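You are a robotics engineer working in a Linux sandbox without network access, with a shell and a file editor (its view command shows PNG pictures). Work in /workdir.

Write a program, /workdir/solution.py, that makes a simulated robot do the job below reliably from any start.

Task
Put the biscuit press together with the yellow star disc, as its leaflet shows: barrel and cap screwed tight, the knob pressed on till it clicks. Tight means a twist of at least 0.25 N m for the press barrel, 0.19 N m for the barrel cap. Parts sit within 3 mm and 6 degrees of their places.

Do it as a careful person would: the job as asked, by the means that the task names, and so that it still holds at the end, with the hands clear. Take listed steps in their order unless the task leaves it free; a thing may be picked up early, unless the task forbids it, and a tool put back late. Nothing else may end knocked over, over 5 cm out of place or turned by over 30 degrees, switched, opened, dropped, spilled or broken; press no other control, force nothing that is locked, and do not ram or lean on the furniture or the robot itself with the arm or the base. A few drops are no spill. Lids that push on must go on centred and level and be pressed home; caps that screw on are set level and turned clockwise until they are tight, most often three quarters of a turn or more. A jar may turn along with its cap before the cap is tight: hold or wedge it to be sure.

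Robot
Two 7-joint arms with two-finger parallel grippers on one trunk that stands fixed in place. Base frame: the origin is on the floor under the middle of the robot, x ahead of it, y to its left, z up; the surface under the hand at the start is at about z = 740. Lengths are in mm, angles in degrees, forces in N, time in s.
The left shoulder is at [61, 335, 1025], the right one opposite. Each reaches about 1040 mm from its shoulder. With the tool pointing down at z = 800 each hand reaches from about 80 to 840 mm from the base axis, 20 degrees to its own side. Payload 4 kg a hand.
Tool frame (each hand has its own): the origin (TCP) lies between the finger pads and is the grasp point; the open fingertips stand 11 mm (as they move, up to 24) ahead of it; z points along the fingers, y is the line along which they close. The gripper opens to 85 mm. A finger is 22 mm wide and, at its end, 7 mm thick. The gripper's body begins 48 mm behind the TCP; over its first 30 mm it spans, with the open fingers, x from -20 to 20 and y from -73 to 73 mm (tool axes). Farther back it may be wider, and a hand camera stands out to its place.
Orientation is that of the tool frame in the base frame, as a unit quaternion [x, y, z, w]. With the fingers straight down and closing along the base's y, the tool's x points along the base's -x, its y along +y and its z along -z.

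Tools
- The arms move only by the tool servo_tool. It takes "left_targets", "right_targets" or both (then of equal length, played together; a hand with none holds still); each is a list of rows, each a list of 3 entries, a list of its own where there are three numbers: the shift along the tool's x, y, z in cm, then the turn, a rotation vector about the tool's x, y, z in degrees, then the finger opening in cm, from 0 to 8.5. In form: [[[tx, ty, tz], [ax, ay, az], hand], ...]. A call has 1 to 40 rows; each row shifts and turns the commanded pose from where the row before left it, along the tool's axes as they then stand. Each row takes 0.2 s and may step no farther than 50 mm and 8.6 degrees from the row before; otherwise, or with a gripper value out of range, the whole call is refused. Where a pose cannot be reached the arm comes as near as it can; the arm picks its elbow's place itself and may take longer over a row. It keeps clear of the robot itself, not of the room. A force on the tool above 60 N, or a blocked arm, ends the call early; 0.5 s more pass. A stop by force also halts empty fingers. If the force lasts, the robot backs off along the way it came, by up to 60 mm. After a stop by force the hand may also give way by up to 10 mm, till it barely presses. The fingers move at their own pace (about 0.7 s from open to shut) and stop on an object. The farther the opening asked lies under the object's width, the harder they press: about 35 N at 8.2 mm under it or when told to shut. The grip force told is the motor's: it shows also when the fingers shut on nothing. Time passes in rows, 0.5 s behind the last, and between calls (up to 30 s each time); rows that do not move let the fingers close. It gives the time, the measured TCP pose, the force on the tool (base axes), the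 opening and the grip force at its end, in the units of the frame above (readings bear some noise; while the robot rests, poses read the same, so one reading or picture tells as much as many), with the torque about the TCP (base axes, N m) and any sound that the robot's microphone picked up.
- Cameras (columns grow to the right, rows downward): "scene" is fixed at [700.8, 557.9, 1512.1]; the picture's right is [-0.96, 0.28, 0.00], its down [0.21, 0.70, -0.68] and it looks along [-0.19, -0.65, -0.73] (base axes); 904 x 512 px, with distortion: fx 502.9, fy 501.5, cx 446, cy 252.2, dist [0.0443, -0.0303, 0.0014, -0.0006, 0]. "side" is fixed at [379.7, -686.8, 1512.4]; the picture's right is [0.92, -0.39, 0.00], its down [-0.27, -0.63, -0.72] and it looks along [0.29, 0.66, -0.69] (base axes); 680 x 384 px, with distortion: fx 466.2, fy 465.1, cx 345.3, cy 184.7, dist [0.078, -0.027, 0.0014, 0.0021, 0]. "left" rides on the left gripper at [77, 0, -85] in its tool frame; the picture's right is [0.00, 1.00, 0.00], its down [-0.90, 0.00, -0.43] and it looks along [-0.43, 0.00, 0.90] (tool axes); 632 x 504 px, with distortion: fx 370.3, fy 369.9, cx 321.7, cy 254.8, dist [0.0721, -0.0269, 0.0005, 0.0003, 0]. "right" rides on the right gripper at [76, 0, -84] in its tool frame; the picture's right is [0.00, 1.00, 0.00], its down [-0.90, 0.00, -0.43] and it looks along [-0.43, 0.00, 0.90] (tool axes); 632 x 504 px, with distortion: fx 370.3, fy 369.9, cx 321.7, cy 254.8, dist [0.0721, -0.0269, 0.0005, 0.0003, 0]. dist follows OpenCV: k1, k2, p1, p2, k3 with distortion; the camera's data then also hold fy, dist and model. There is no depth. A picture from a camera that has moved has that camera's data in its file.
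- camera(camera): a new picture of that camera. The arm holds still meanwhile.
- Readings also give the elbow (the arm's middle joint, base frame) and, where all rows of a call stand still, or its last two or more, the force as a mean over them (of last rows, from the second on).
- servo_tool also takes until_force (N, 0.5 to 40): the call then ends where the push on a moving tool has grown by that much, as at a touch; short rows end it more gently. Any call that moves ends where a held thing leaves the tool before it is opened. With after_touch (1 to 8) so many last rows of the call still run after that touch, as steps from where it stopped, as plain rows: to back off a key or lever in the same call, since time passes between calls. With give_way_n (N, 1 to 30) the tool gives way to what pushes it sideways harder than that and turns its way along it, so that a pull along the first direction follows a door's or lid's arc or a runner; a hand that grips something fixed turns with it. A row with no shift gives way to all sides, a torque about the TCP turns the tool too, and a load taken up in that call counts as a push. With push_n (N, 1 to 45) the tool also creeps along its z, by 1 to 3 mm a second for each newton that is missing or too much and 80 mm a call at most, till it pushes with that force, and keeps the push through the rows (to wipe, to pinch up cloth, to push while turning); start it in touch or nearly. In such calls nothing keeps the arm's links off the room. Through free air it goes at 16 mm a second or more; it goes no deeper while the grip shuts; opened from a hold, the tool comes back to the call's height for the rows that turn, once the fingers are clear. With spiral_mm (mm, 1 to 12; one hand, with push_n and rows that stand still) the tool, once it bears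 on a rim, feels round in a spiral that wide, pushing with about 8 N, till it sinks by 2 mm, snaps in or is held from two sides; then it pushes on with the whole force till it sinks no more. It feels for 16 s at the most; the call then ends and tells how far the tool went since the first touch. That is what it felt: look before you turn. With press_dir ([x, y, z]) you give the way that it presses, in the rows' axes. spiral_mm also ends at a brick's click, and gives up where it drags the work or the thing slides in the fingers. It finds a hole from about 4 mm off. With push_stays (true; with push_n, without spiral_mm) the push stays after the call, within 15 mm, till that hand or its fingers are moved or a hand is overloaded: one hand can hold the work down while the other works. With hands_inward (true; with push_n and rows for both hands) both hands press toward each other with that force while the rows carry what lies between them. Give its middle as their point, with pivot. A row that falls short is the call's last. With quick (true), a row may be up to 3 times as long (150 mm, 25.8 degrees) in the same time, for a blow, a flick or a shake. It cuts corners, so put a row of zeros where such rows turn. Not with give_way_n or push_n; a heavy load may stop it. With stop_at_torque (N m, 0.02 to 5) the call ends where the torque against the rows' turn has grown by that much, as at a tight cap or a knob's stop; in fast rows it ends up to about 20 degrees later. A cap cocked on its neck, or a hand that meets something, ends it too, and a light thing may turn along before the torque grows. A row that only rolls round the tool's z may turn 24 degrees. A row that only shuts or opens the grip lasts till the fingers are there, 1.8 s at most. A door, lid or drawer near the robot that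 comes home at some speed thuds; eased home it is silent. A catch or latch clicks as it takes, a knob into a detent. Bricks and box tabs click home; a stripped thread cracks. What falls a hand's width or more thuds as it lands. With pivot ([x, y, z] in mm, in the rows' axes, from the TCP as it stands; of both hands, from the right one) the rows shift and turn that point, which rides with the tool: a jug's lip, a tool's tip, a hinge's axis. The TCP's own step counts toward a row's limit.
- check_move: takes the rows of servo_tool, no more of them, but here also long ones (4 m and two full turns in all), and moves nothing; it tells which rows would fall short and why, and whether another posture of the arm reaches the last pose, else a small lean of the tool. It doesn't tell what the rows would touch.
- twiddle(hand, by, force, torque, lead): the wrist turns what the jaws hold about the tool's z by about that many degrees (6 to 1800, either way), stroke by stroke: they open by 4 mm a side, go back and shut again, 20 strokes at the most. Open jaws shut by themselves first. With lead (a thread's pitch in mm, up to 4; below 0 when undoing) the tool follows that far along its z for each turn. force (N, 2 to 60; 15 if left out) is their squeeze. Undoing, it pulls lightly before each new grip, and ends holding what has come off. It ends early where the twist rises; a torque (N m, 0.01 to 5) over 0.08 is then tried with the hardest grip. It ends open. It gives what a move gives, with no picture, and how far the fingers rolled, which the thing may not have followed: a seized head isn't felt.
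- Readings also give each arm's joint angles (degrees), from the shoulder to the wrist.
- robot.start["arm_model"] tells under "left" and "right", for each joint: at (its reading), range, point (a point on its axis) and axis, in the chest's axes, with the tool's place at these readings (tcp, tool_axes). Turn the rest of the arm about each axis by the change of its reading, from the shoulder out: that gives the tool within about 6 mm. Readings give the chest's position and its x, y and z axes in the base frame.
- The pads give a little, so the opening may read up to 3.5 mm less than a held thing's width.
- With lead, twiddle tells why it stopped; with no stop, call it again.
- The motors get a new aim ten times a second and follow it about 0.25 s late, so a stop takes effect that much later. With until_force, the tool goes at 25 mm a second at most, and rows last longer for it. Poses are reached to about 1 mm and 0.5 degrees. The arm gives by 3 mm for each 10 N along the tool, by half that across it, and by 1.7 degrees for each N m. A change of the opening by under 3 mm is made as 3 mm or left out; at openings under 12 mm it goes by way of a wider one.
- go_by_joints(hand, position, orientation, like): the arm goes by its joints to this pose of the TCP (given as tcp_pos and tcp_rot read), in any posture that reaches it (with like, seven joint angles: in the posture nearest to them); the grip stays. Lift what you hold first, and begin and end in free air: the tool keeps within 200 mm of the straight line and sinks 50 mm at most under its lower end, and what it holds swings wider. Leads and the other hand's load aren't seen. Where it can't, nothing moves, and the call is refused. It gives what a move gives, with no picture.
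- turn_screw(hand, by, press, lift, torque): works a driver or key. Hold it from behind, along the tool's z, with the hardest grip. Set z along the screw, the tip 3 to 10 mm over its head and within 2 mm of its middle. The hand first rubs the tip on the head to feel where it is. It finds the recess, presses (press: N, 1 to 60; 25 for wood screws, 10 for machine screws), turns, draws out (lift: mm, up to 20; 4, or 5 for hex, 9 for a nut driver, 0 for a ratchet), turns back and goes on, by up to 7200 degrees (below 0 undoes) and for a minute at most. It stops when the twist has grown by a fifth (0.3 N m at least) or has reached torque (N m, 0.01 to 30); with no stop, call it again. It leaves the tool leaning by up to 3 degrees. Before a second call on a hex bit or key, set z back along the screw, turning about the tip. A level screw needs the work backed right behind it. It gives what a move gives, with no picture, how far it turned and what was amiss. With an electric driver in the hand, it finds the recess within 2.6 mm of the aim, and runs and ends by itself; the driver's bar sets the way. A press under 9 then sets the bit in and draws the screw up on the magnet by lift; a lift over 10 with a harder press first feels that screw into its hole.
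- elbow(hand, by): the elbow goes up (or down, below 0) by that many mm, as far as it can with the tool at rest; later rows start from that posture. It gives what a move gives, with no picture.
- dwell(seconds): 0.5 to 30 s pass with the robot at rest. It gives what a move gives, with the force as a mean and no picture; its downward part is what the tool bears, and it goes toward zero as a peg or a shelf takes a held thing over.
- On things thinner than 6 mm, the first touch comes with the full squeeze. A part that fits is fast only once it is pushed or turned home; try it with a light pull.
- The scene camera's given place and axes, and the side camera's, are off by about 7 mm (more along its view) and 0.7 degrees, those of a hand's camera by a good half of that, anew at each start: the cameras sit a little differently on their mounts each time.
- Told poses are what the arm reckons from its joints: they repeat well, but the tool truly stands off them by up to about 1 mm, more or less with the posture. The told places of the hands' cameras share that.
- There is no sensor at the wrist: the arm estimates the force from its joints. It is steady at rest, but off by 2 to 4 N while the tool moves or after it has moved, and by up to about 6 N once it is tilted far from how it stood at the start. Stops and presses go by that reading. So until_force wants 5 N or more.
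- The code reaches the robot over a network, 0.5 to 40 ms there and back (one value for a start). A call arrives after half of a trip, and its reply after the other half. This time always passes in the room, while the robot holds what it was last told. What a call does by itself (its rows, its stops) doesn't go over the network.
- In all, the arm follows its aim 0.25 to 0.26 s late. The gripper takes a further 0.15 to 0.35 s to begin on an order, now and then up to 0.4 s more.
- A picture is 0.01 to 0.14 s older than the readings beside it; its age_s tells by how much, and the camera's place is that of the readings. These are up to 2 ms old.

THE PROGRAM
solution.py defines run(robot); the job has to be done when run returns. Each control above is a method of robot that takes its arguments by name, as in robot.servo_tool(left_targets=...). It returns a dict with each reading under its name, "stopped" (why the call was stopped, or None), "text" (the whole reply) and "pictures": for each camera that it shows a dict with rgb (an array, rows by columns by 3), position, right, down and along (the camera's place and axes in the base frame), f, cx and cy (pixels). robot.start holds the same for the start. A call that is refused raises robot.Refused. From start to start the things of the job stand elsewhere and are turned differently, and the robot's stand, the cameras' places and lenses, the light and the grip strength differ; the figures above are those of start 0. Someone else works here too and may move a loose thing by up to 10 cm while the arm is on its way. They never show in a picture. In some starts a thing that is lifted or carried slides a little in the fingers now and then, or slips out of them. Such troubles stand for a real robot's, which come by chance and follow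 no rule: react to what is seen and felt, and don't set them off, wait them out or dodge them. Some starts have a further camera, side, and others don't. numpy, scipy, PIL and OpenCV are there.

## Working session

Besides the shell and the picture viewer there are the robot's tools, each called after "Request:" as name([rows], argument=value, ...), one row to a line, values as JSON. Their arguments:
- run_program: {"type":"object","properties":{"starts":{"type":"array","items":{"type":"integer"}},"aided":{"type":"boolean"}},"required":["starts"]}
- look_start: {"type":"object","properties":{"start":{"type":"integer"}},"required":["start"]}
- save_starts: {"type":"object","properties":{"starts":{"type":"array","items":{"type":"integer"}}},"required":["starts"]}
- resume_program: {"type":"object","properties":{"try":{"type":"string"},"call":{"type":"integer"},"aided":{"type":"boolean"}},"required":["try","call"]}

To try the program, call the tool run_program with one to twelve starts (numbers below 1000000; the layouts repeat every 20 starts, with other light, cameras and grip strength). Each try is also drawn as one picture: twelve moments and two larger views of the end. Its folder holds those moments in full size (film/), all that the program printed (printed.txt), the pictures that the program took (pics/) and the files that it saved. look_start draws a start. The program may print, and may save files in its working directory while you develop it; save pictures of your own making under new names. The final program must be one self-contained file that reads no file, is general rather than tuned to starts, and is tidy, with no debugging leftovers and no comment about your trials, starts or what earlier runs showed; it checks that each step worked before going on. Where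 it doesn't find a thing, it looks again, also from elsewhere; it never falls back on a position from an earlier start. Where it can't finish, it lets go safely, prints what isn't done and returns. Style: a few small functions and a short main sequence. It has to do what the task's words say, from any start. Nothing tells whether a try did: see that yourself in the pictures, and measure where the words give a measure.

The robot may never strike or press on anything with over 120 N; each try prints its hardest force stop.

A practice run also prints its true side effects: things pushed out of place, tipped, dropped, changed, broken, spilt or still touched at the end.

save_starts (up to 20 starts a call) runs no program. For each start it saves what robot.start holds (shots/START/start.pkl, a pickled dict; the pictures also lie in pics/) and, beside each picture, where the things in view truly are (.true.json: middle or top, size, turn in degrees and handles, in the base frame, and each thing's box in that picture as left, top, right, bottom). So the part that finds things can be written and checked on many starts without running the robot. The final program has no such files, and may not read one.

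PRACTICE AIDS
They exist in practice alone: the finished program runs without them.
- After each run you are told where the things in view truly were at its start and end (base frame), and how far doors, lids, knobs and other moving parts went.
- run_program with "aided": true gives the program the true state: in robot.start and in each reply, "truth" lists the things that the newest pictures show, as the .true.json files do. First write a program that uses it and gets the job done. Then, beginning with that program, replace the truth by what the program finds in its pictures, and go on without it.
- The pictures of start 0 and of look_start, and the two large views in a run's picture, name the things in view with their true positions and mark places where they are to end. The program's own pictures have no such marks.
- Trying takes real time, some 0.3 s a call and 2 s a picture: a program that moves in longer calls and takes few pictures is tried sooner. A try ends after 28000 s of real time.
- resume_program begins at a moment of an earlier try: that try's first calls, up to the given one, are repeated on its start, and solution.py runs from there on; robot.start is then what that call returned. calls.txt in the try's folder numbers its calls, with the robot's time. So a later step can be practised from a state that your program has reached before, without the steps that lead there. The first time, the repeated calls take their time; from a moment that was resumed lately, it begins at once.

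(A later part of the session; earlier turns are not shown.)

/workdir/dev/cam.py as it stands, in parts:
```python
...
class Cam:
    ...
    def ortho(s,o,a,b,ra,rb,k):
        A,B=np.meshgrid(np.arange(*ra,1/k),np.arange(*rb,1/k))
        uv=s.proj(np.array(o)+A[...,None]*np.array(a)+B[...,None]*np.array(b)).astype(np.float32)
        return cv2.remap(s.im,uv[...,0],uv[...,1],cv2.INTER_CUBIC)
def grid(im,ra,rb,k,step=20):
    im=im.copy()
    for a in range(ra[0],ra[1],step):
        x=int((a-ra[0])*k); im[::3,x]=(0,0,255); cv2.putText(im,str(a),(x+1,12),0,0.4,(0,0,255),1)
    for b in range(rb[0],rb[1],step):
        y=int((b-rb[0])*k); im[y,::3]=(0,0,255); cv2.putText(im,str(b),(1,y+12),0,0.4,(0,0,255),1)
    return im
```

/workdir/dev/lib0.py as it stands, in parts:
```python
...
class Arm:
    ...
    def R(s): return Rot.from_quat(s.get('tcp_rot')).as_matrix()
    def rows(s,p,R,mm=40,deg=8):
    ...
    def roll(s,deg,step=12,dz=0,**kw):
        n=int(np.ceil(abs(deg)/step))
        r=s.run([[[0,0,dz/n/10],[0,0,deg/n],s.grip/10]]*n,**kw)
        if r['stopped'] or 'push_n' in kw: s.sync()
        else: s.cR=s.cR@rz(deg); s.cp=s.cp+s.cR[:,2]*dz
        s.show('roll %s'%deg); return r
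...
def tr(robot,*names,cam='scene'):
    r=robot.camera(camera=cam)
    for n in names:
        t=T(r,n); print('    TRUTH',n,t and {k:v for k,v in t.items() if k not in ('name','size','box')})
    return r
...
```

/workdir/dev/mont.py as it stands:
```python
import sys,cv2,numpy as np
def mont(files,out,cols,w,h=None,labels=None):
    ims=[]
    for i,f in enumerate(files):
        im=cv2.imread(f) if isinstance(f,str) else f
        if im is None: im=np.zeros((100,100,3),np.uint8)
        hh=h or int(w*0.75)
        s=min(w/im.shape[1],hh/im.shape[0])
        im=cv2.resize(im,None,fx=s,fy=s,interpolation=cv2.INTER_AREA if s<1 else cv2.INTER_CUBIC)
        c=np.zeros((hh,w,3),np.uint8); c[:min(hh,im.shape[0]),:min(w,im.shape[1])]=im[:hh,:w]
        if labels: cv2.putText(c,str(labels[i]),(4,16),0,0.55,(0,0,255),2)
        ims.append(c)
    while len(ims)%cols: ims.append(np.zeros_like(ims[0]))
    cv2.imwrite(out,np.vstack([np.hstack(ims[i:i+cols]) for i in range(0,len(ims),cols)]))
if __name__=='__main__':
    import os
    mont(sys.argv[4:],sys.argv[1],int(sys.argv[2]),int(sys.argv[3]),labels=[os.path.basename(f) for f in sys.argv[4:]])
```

View /workdir/dev/m1.png

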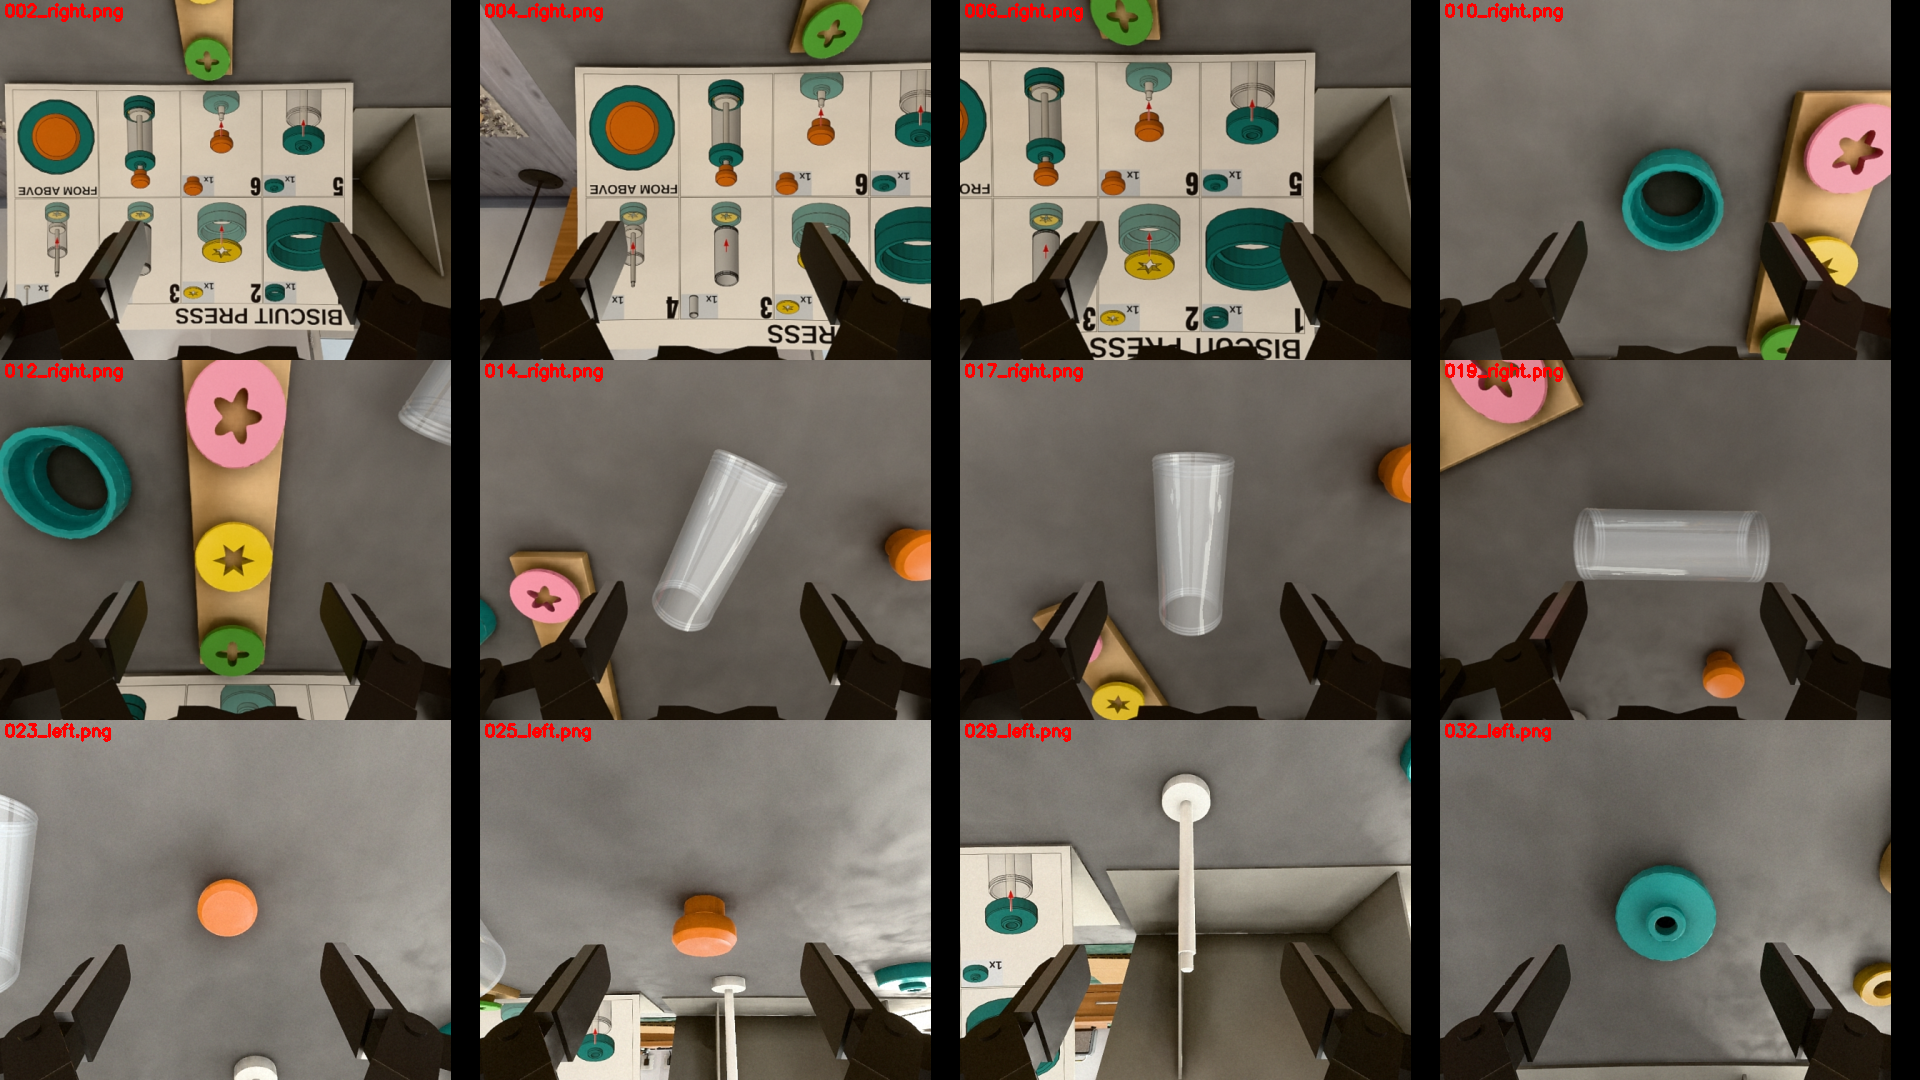

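```bash
cd /workdir; python3 dev/mont.py dev/m1.png 6 320 $(ls runs/0{03,04,08,09,10,11,12}_start5/pics/*.png | grep -v scene | grep -v side | grep -v 000_ | tail -36)
```

```text
(no output)
```

View /workdir/dev/m1.png

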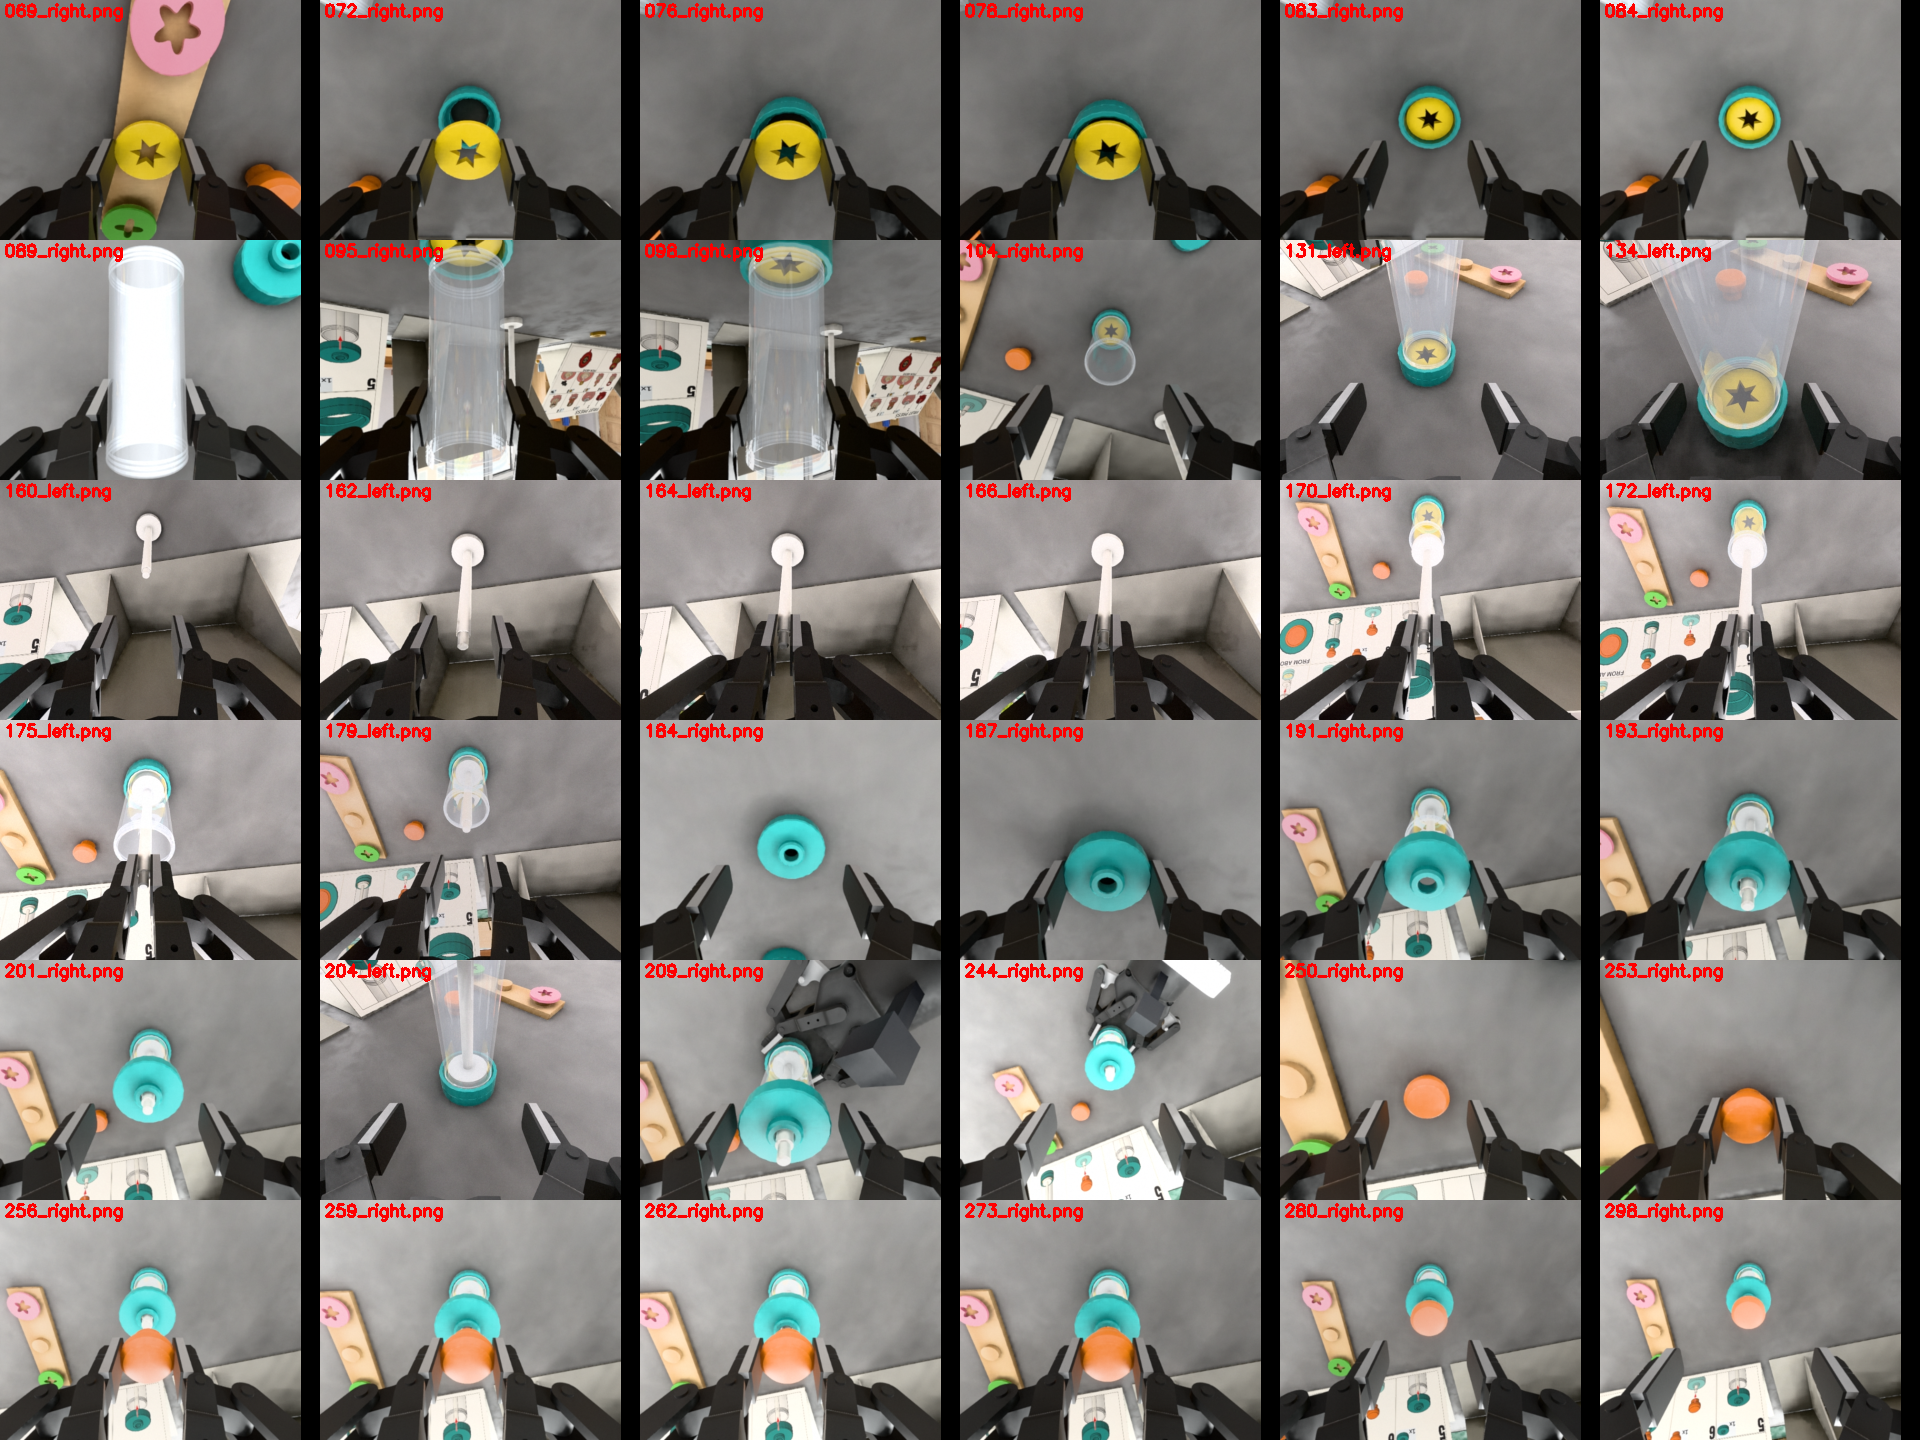

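```bash
cd /workdir; python3 - <<'E'
import pickle,numpy as np
L=pickle.load(open('runs/013_start18/log.pkl','rb'))
e=L[0]; print({k:(v if k!='rgb' else (v.shape,v.dtype)) for k,v in e['pic'].items()})
for i,e in enumerate(L): print(i,e['name'],e['side'],e['p'],e['w'])
s=pickle.load(open('shots/18/start.pkl','rb')); print(s.keys()); print(s['arm_model']['left']); print(s['left_tcp_rot'],s['left_tcp_pos'])
E
python3 - <<'E'
import sys; sys.path.insert(0,'/workdir/dev')
from cam import *
import mont
ims=[]
for s in (0,3,7,12):
    c=Cam(f'/workdir/shots/{s}/pics/000_scene.png')
    ims.append(grid(c.ortho([0,0,740],[0,1,0],[1,0,0],(-700,700),(0,1100),0.65),(-700,700),(0,1100),0.65,100))
mont.mont(ims,'/workdir/dev/m1.png',2,910,715)
E
```

```text
{'position': array([ 572.3,  -31.3, 1024.7]), 'right': array([5.020e-01, 8.649e-01, 4.000e-04]), 'down': array([ 0.7798, -0.4528,  0.4324]), 'along': array([ 0.3741, -0.2167, -0.9017]), 'f': 370.3, 'cx': 321.7, 'cy': 254.8, 'fy': 369.9, 'dist': array([ 0.0721, -0.0269,  0.0005,  0.0003,  0.    ]), 'model': 'radial', 'age_s': 0.032, 'rgb': ((504, 632, 3), dtype('uint8'))}
0 foot right [638.1 -69.9 939.9] 85.2
1 foot right [588.  -10.2 940. ] 85.2
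2 foot right [638.7 -70.6 938.9] 85.2
3 foot right [ 678.7 -110.2  858.7] 85.2
4 foot right [638.8 -70.3 789.3] 85.2
5 foot right [638.3 -69.8 789.2] 85.2
6 foot right [637.8 -69.3 789.6] 85.2
7 foot right [638.2 -69.6 860. ] 85.2
8 foot right [ 697.8 -150.2  938.6] 85.2
9 fingers right [ 380.1 -200.1  899.2] 85.2
10 fingers right [ 380.1 -200.1  899.2] 57.9
11 fingers right [ 380.1 -200.1  899.2] 45.9
12 fingers right [ 380.1 -200.1  899.2] 9.9
13 fingers right [ 380.1 -200.1  899.2] 0.0
14 foot left [625.3 -53.8 941.3] 85.2
15 foot left [577.7   7.5 941.2] 85.2
16 foot left [625.8 -53.5 941. ] 85.2
17 foot left [650.4 -80.  887.3] 85.2
18 foot left [612.3 -39.6 817.3] 85.2
19 foot left [612.8 -39.4 816.9] 85.2
20 foot left [612.6 -39.6 816.7] 85.2
21 foot left [611.4 -39.6 887.3] 85.2
22 foot left [639.6 -78.8 927.1] 85.2
23 fingers left [330.1 277.6 878.8] 85.2
24 fingers left [329.9 277.5 879.3] 58.5
25 fingers left [329.8 277.5 879.2] 46.5
26 fingers left [329.8 277.5 879.2] 10.5
27 fingers left [329.8 277.5 879.2] 0.0
28 barrel cap left [662.2 291.3 779.2] 84.9
29 barrel cap left [662.6 292.  789.4] 84.9
30 barrel cap left [662.6 292.  809.2] 84.9
31 barrel cap left [663.2 291.6 779.2] 84.9
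32 knob left [469.7 133.7 836.5] 84.9
33 knob left [472.4 128.7 839.1] 86.4
34 knob left [481.1 131.  827.1] 84.9
35 knob left [495.3 136.3 800.5] 84.9
36 press barrel left [494.4  10.4 810.8] 84.9
37 press barrel left [489.4   7.6 820.7] 84.9
38 press barrel left [480.3   4.7 837.1] 84.9
39 press barrel left [494.8  10.1 810.7] 84.9
40 plunger left [379.5 210.  904.6] 84.9
41 plunger left [377.3 208.8 909. ] 84.9
42 plunger left [372.8 207.9 929.2] 84.9
43 plunger left [379.9 210.  900.4] 84.9
dict_keys(['stopped', 'text', 'time', 'left_tcp_pos', 'left_tcp_rot', 'left_wrist_force', 'left_ft_torque', 'left_gripper_width', 'left_gripper_force', 'left_joint angles', 'left_elbow', 'right_tcp_pos', 'right_tcp_rot', 'right_wrist_force', 'right_ft_torque', 'right_gripper_width', 'right_gripper_force', 'right_joint angles', 'right_elbow', 'chest position', 'chest axes', 'pictures', 'arm_model'])
{'at': [-5.99, 23.4, -30.57, 82.22, 11.93, 77.57, 154.9], 'range': [[-175.0, 175.0], [-126.0, 126.0], [-175.0, 175.0], [2.0, 145.0], [-175.0, 175.0], [-117.0, 117.0], [-175.0, 175.0]], 'point': [[60.0, 330.0, -128.4], [59.4, 335.3, 0.0], [141.9, 350.4, 193.1], [222.6, 353.4, 387.5], [404.6, 261.3, 344.0], [498.2, 217.3, 321.3], [498.2, 217.1, 153.8]], 'axis': [[0.0, 0.0, -1.0], [-0.1044, 0.9945, 0.0], [0.3949, 0.0415, 0.9178], [0.3744, 0.905, -0.202], [0.8847, -0.4138, -0.2146], [0.4237, 0.9058, 0.0], [0.0007, -0.0003, -1.0]], 'slides': [False, False, False, False, False, False, False], 'tcp': [498.3, 217.1, 11.8], 'tool_axes': [[-1.0, -0.0006, -0.0007], [-0.0006, 1.0, -0.0003], [0.0007, -0.0003, -1.0]]}
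[-0.001, 1.0, 0.0, 0.0] [498.4, 217.5, 1036.7]
```

View /workdir/dev/m1.png

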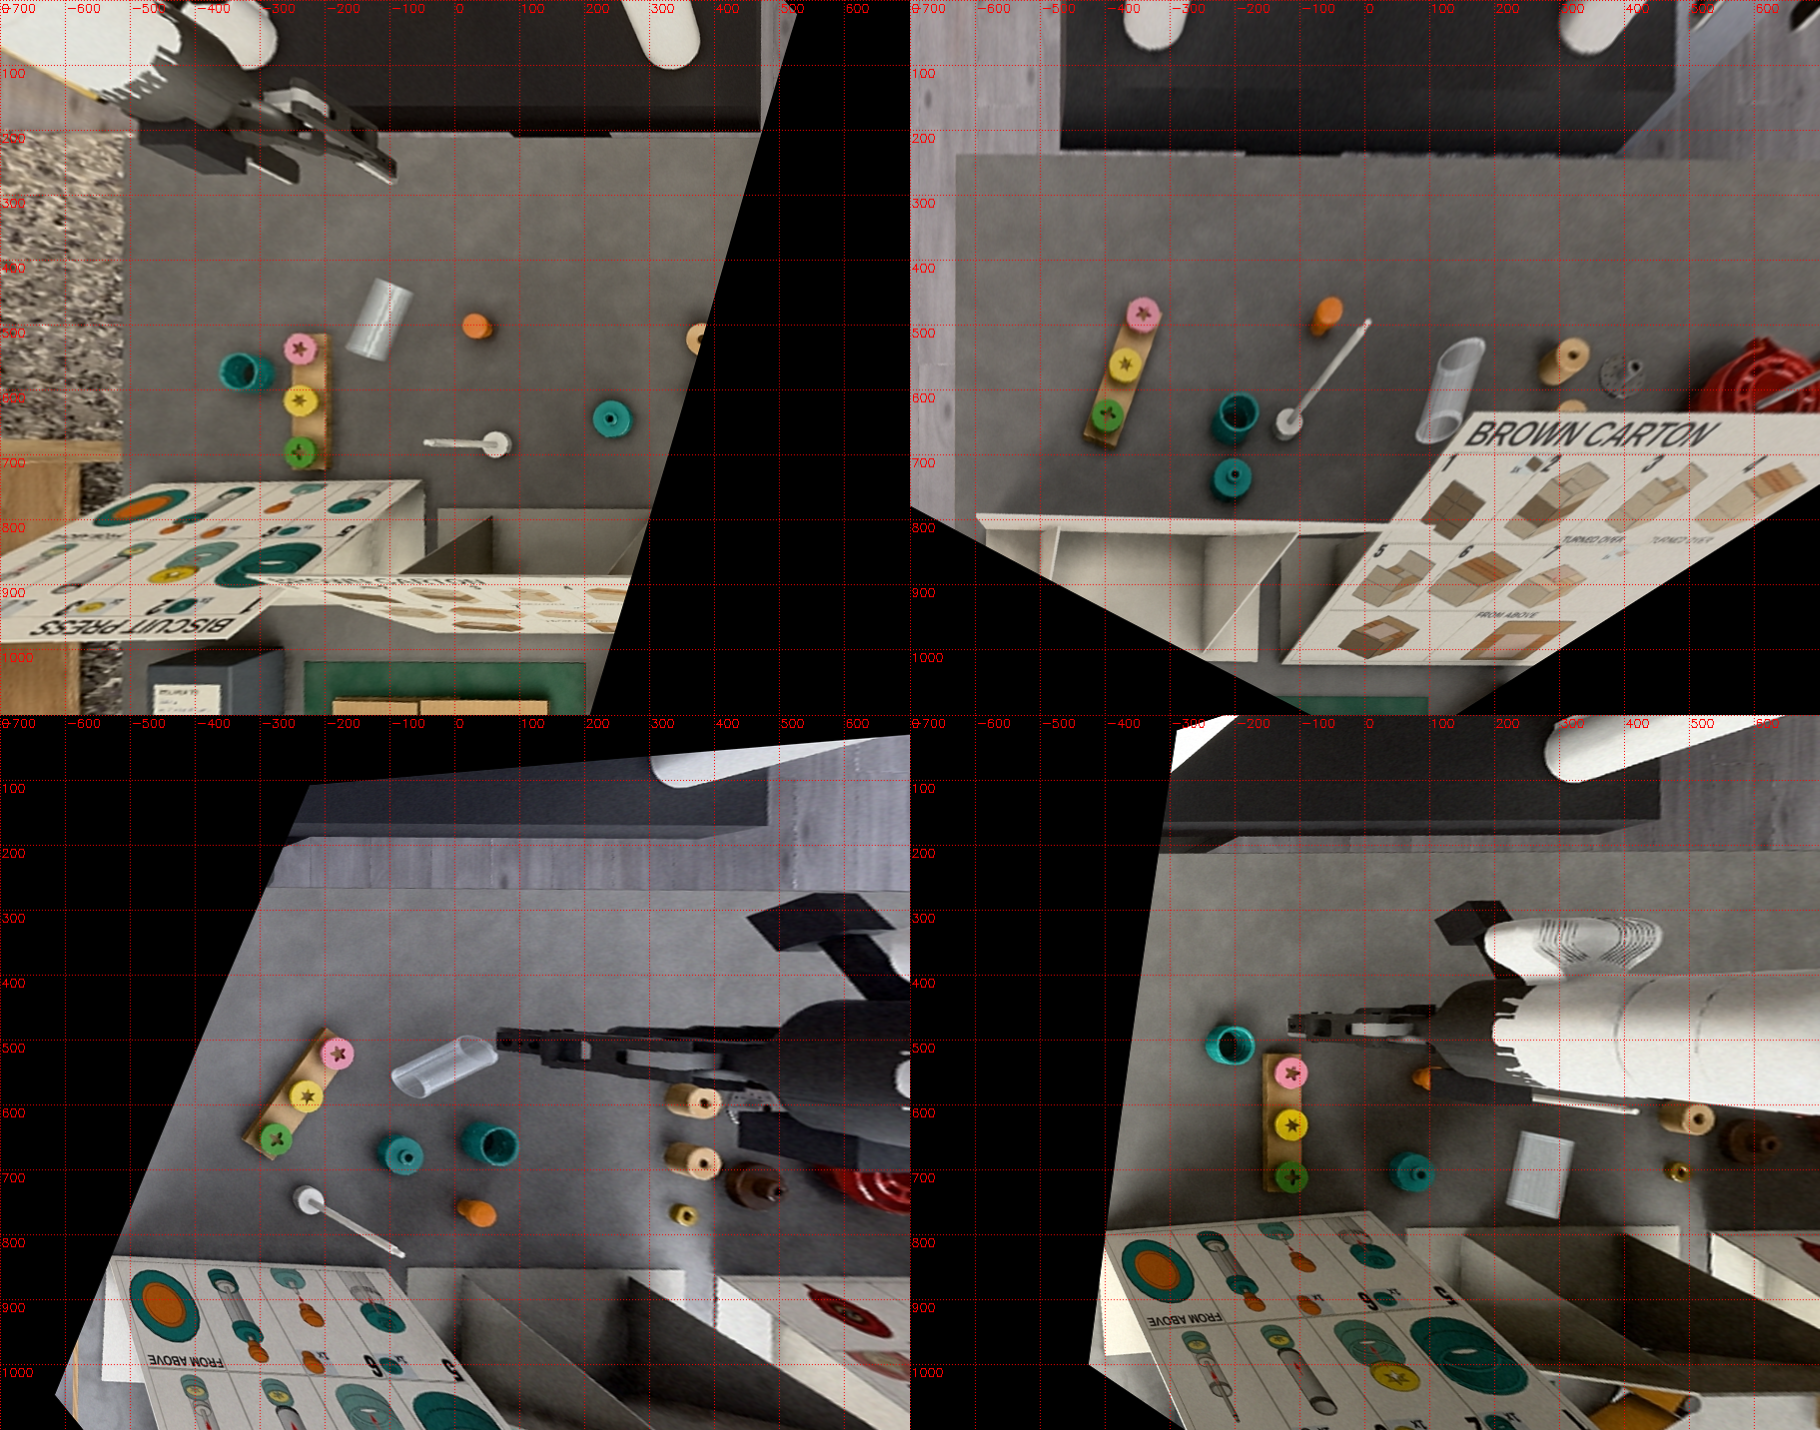

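```bash
mkdir -p /workdir/src; cd /workdir; cat > dev/v0.py <<'E'
import cv2, numpy as np
from scipy.optimize import least_squares
from scipy.spatial.transform import Rotation
UP=np.array([0,0,1.])
def unit(v): return np.asarray(v,float)/np.linalg.norm(v)
def spin(v): return cv2.Rodrigues(np.radians(np.asarray(v,float)))[0]
def teal(r,g,b): return (g-r)/(g+r+30)
def yellow(r,g,b): return (g-b)/(g+b+30)
def orange(r,g,b): return (r-b)/(r+b+30)
def pale(r,g,b): return np.log(np.minimum(np.minimum(r,g),b)+20)
SH={'foot':[[(0,29),(25,29)]],'disc':[[(0,23.5),(5,23.5)]],'cap':[[(0,28.5),(14,28.5)],[(14,10),(20,10)]],
 'knob':[[(0,12),(14,12)],[(12,12),(17,18),(25,18),(29,15)]],'plunger':[[(0,19.5),(10,19.5)],[(10,5),(136,5)],[(136,3.5),(147,3.5)]],'barrel':[[(0,23.3),(115,23.3)]]}
COL=dict(foot=teal,cap=teal,disc=yellow,knob=orange,plunger=pale,barrel=pale)
class View:
    def __init__(s,pic,fix=np.zeros(6),w=85):
        rgb=pic['rgb'].astype(np.float32)
        s.raw=pic['rgb']
        m=np.median(rgb[:300:4,::4].reshape(-1,3),axis=0)
        s.rgb=rgb*(m.mean()/m)
        s.told=np.array(pic['position']),Rotation.from_matrix(np.array([pic['right'],pic['down'],pic['along']]).T).as_matrix()
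        s.K=np.array([[pic['f'],0,pic['cx']],[0,pic['fy'],pic['cy']],[0,0,1]]); s.dist=np.array(pic['dist'])
        s.correct(fix); s.maps={}
    def correct(s,fix):
        s.p=s.told[0]+s.told[1]@fix[:3]; s.R=s.told[1]@spin(fix[3:])
    def project(s,P):
        q=(P-s.p)@s.R; x,y=q[...,0]/q[...,2],q[...,1]/q[...,2]; r=x*x+y*y; k1,k2,p1,p2,k3=s.dist
        g=1+k1*r+k2*r*r
        return np.stack([(x*g+2*p1*x*y+p2*(r+2*x*x))*s.K[0,0]+s.K[0,2],(y*g+p1*(r+2*y*y)+2*p2*x*y)*s.K[1,1]+s.K[1,2]],-1)
    def map(s,c):
        if c not in s.maps: s.maps[c]=c(*cv2.split(cv2.GaussianBlur(s.rgb,(0,0),0.7)))
        return s.maps[c]
def sample(im,uv):
    uv=uv.astype(np.float32); return cv2.remap(im,uv[...,0],uv[...,1],cv2.INTER_LINEAR,borderMode=cv2.BORDER_REPLICATE)
A=np.linspace(0,2*np.pi,96,endpoint=False)
def rings(piece): return np.concatenate([np.c_[r*np.cos(A),r*np.sin(A),np.full(len(A),z)] for z,r in piece])
def outline(view,shape,p,R):
    hulls=[]
    for piece in shape:
        P=rings(piece); uv=view.project(p+P@R.T).astype(np.float32)
        i=cv2.convexHull(uv,returnPoints=False)[:,0]; hulls.append((P[i],uv[i]))
    out=[]
    for P,uv in hulls:
        d=np.roll(uv,-1,0)-uv; L=np.linalg.norm(d,axis=1); S=np.r_[0,np.cumsum(L)]
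        t=np.arange(0.5,S[-1],2.5); i=np.searchsorted(S,t)-1; f=((t-S[i])/L[i])[:,None]
        Q=P[i]*(1-f)+np.roll(P,-1,0)[i]*f; n=np.c_[d[i,1],-d[i,0]]/L[i,None]; q=uv[i]+d[i]*f
        keep=np.array([all(o is uv or cv2.pointPolygonTest(o,tuple(map(float,x)),True)<-2 for _,o in hulls) for x in q])
        out.append((Q[keep],n[keep]))
    return np.concatenate([o[0] for o in out]),np.concatenate([o[1] for o in out])
def edges(view,colour,uv,n,reach,least=0.08):
    st=np.arange(-reach-4,reach+4.01,0.5)
    line=uv[:,None]+n[:,None]*st[:,None]
    f=sample(view.map(colour),line); fall=f[:,2:-8]-f[:,8:-2]   # 3 px
    k=np.argmax(fall*np.exp(-0.5*(st[5:-5]/(reach+1))**2),1); rows=np.arange(len(k))
    ok=fall[rows,k]>least
    rgb=sample(view.rgb,line); idx=k[:,None]+np.arange(11)
    c=rgb[rows[:,None],idx]; step=c[:,:2].mean(1)-c[:,-2:].mean(1)
    share=np.einsum('ijk,ik->ij',c-c[:,-2:].mean(1)[:,None],step)/((step**2).sum(1)[:,None]+1e-6)
    off=st[k+5]+(np.clip(share,-0.2,1.2).sum(1)-5.5)*0.5
    h,w=view.rgb.shape[:2]
    ok&=(uv[:,0]>4)&(uv[:,0]<w-5)&(uv[:,1]>4)&(uv[:,1]<h-5)
    return uv+n*off[:,None],ok
def draw(view,uv,e=None,ok=None,k=4,pad=25):
    x0,y0=np.maximum(uv.min(0)-pad,0).astype(int); x1,y1=(uv.max(0)+pad).astype(int)
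    im=cv2.resize(view.raw[y0:y1,x0:x1,::-1],None,fx=k,fy=k,interpolation=cv2.INTER_CUBIC)
    for q in uv: cv2.circle(im,tuple(int(round(a)) for a in (q-[x0,y0]+0.5)*k-0.5),1,(0,0,255),-1)
    if e is not None:
        for q in e[ok]: cv2.circle(im,tuple(int(round(a)) for a in (q-[x0,y0]+0.5)*k-0.5),1,(0,255,0),-1)
    return im
E
cat > dev/t1.py <<'E'
import sys,pickle; sys.path.insert(0,'/workdir/dev')
from v0 import *
import mont
np.set_printoptions(precision=2,suppress=True,linewidth=200)
def T(tr,name):
    for t in tr if isinstance(tr,list) else tr['things']:
        if name in t['name']: return t
def calib(views,xy,free=(),z0=740,show=False):
    x=np.r_[np.zeros(6),xy,z0,29,25]
    for reach in (14,6,3,2):
        obs=[]
        sh=[[(0,x[9]),(x[10],x[9])]]
        for v in views:
            v.correct(x[:6]); Q,n=outline(v,sh,x[6:9],np.eye(3)); uv=v.project(Q+x[6:9]); e,ok=edges(v,teal,uv,n,reach)
            Qn=Q/[x[9],x[9],x[10]]
            obs.append((v,Qn[ok],n[ok],e[ok]))
        def res(y,parts=False):
            o=[]
            for v,Q,n,e in obs:
                v.correct(y[:6]); o.append(((v.project(Q*[y[9],y[9],y[10]]+y[6:9])-e)*n).sum(1))
            if parts: return o
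            return np.concatenate(o+[y[:3]/4*0.5,y[3:6]/0.4*0.5,[(y[8]-z0)*(0.1 if 'z' in free else 100),(y[9]-29)*(0.1 if 'r' in free else 100),(y[10]-25)*(0.1 if 'h' in free else 100)]])
        x=least_squares(res,x,loss='soft_l1',f_scale=0.5).x
    o=res(x,True)
    if show: mont.mont([draw(v,v.project(Q*[x[9],x[9],x[10]]+x[6:9]),e,np.ones(len(e),bool)) for v,Q,n,e in obs],'/workdir/dev/m1.png',5,380,380)
    return x,np.array([np.sqrt(np.mean(np.minimum(a*a,4))) for a in o])
if __name__=='__main__':
  for s in (18,38,58):
    L=pickle.load(open(f'/workdir/runs/013_start{s}/log.pkl','rb'))
    for side in ('right','left'):
        E=[e for e in L if e['side']==side and e['name']=='foot']; V=[View(e['pic']) for e in E]
        xy=T(E[0]['truth'],'foot')['centre'][:2]
        for free in ((),('r','h'),('r','h','z')):
            x,r=calib(V,xy,free,show=(s==18 and side=='right')); print(s,side,xy,x,r)
E
python3 dev/t1.py
```

```text
18 right [638.0, -70.0] [  1.62   0.83  -1.46  -0.19  -0.11   0.22 638.64 -69.81 740.    28.82  25.  ] [0.34 0.42 0.37 0.32 0.36 0.33 0.38 0.65 0.39]
18 right [638.0, -70.0] [  1.57   0.84  -0.43  -0.12  -0.09   0.21 638.65 -69.82 740.    28.78  24.29] [0.33 0.34 0.37 0.28 0.34 0.3  0.37 0.61 0.38]
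18 right [638.0, -70.0] [  1.57   0.34   0.58  -0.12  -0.09   0.21 638.66 -69.82 738.88  28.78  24.29] [0.33 0.34 0.35 0.28 0.34 0.31 0.37 0.62 0.38]
18 left [638.0, -70.0] [ -2.6   -4.33   1.36  -0.16   0.14   0.24 637.43 -69.2  740.    28.81  25.  ] [0.28 0.27 0.31 0.27 0.36 0.4  0.34 0.38 0.37]
18 left [638.0, -70.0] [ -2.58  -4.4    2.12  -0.13   0.13   0.25 637.37 -69.15 740.    28.78  24.45] [0.28 0.28 0.31 0.26 0.37 0.4  0.3  0.38 0.29]
18 left [638.0, -70.0] [ -2.58  -4.58   2.53  -0.12   0.13   0.25 637.38 -69.15 739.56  28.78  24.45] [0.28 0.28 0.31 0.26 0.37 0.4  0.3  0.38 0.3 ]
38 right [638.0, -70.0] [ -4.93  -0.56  -5.67  -0.3    0.38  -0.26 636.69 -70.63 740.    28.43  25.  ] [1.16 0.3  0.46 0.59 0.59 1.51 0.72 0.63 0.5 ]
38 right [638.0, -70.0] [ -5.    -0.44  -4.78  -0.23   0.41  -0.28 636.7  -70.66 740.    28.36  24.51] [1.18 0.41 0.44 0.57 0.62 1.53 0.69 0.57 0.4 ]
38 right [638.0, -70.0] [ -5.37 -40.95  80.5   -0.18   0.5   -0.34 636.68 -70.94 645.87  28.29  24.47] [1.28 0.48 0.5  0.58 0.61 1.33 0.65 0.4  0.5 ]
38 left [638.0, -70.0] [  6.    -1.05   1.68  -0.35  -0.62  -0.51 639.41 -72.49 740.    29.    25.  ] [0.61  nan 0.52 0.63  nan  nan 0.73 0.48 0.4 ]
38 left [638.0, -70.0] [  5.62  -0.69   2.78  -0.23  -0.59  -0.44 639.03 -72.32 740.    29.04  24.11] [0.66  nan 0.53 0.57  nan  nan 0.39 0.51 0.39]
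38 left [638.0, -70.0] [  5.59  -0.7    2.66  -0.24  -0.59  -0.45 639.06 -72.28 740.14  29.03  24.13] [0.67  nan 0.52 0.57  nan  nan 0.41 0.52 0.38]
58 right [638.0, -70.0] [  3.25  -0.46   1.47  -0.01  -0.01  -0.16 637.86 -70.66 740.    28.73  25.  ] [0.28 0.37 0.61 0.42 0.6  0.92 0.5  0.4  0.44]
58 right [638.0, -70.0] [  3.15  -0.55   2.93   0.07   0.02  -0.16 637.9  -70.68 740.    28.72  23.82] [0.3  0.3  0.61 0.36 0.6  0.83 0.45 0.34 0.38]
58 right [638.0, -70.0] [  3.09 -35.75  78.12   0.15   0.07  -0.26 637.83 -70.7  657.37  28.63  23.72] [0.25 0.31 0.65 0.37 0.54 0.63 0.46 0.25 0.51]
58 left [638.0, -70.0] [ -0.86  -4.28  -6.01   0.44   0.2   -0.25 637.93 -68.68 740.    28.68  25.  ] [0.25 0.35 0.55 0.31 0.42 0.45 0.55 0.44 0.34]
58 left [638.0, -70.0] [ -0.85  -4.56  -4.61   0.47   0.19  -0.23 637.88 -68.6  740.    28.67  23.79] [0.26 0.42 0.49 0.27 0.4  0.42 0.42 0.41 0.27]
58 left [638.0, -70.0] [ -0.8    1.33 -17.26   0.45   0.18  -0.23 637.74 -68.5  753.91  28.68  23.82] [0.3  0.37 0.47 0.26 0.4  0.42 0.39 0.41 0.27]
numpy/_core/fromnumeric.py:3860: RuntimeWarning: Mean of empty slice.
  return _methods._mean(a, axis=axis, dtype=dtype,
numpy/_core/_methods.py:144: RuntimeWarning: invalid value encountered in scalar divide
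  ret = ret.dtype.type(ret / rcount)
```

View /workdir/dev/m1.png

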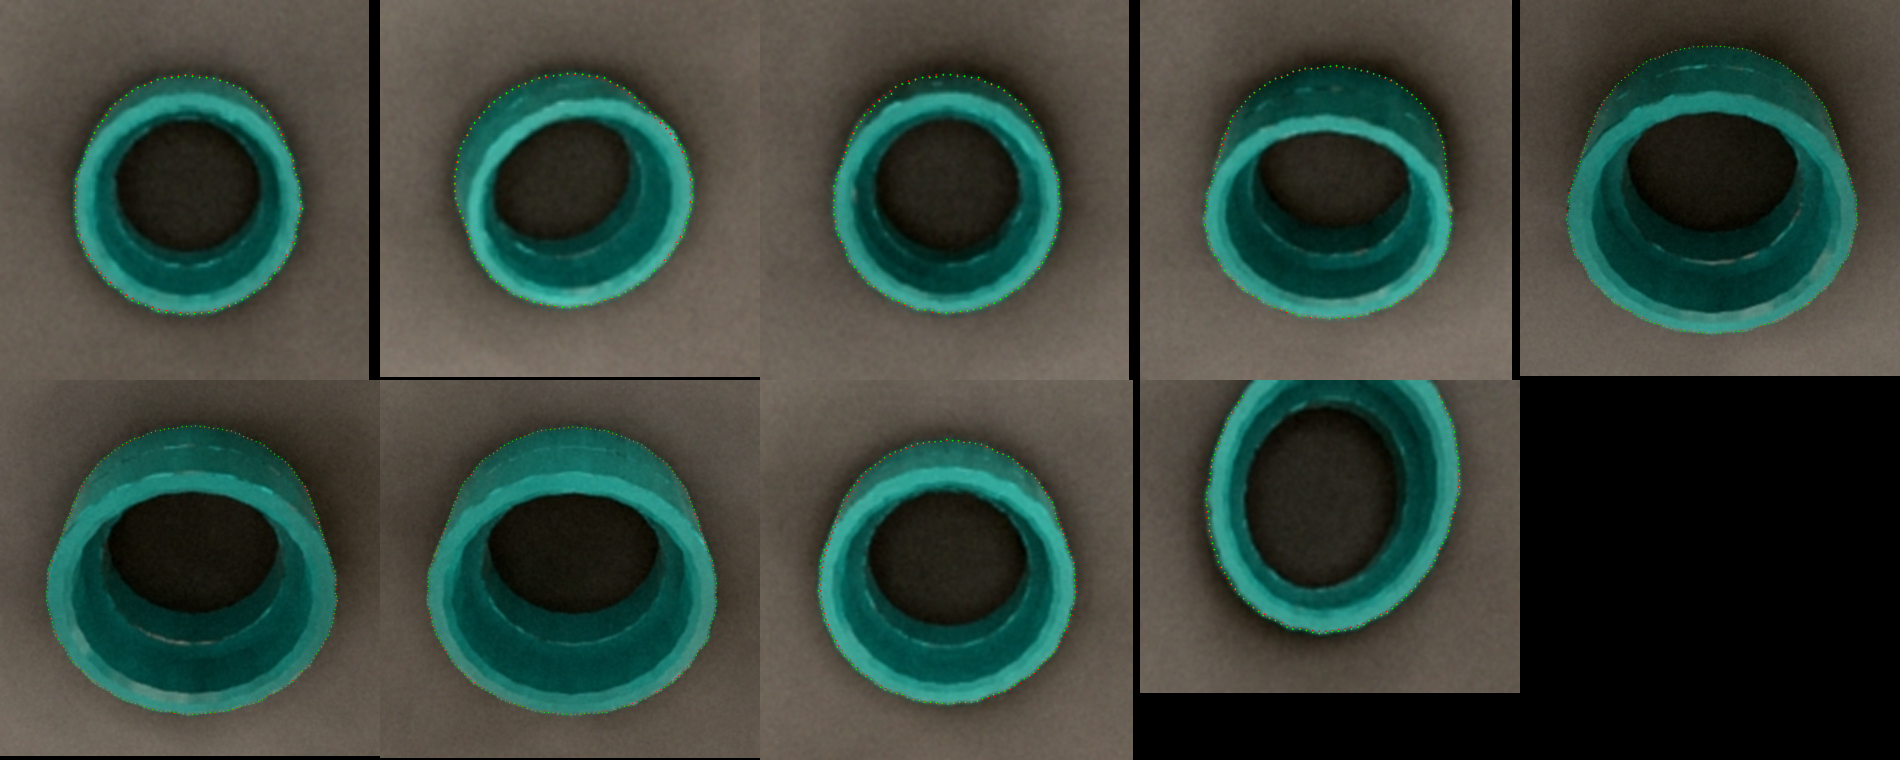

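```bash
cd /workdir; python3 - <<'E'
import sys,pickle; sys.path.insert(0,'dev')
import mont
L=pickle.load(open('runs/013_start38/log.pkl','rb'))
E=[e for e in L if e['name']=='foot']
mont.mont([e['pic']['rgb'][...,::-1].copy() for e in E],'dev/m1.png',6,320)
print([ (t['name'],t['centre']) for e in (E[0],E[8],E[9],E[-1]) for t in e['truth'] if 'foot' in t['name']])
E
```

```text
[('biscuit press foot', [638.0, -70.0, 752.0]), ('biscuit press foot', [638.0, -70.0, 752.0]), ('biscuit press foot', [638.0, -70.0, 752.0]), ('biscuit press foot', [638.0, -70.0, 752.0])]
```

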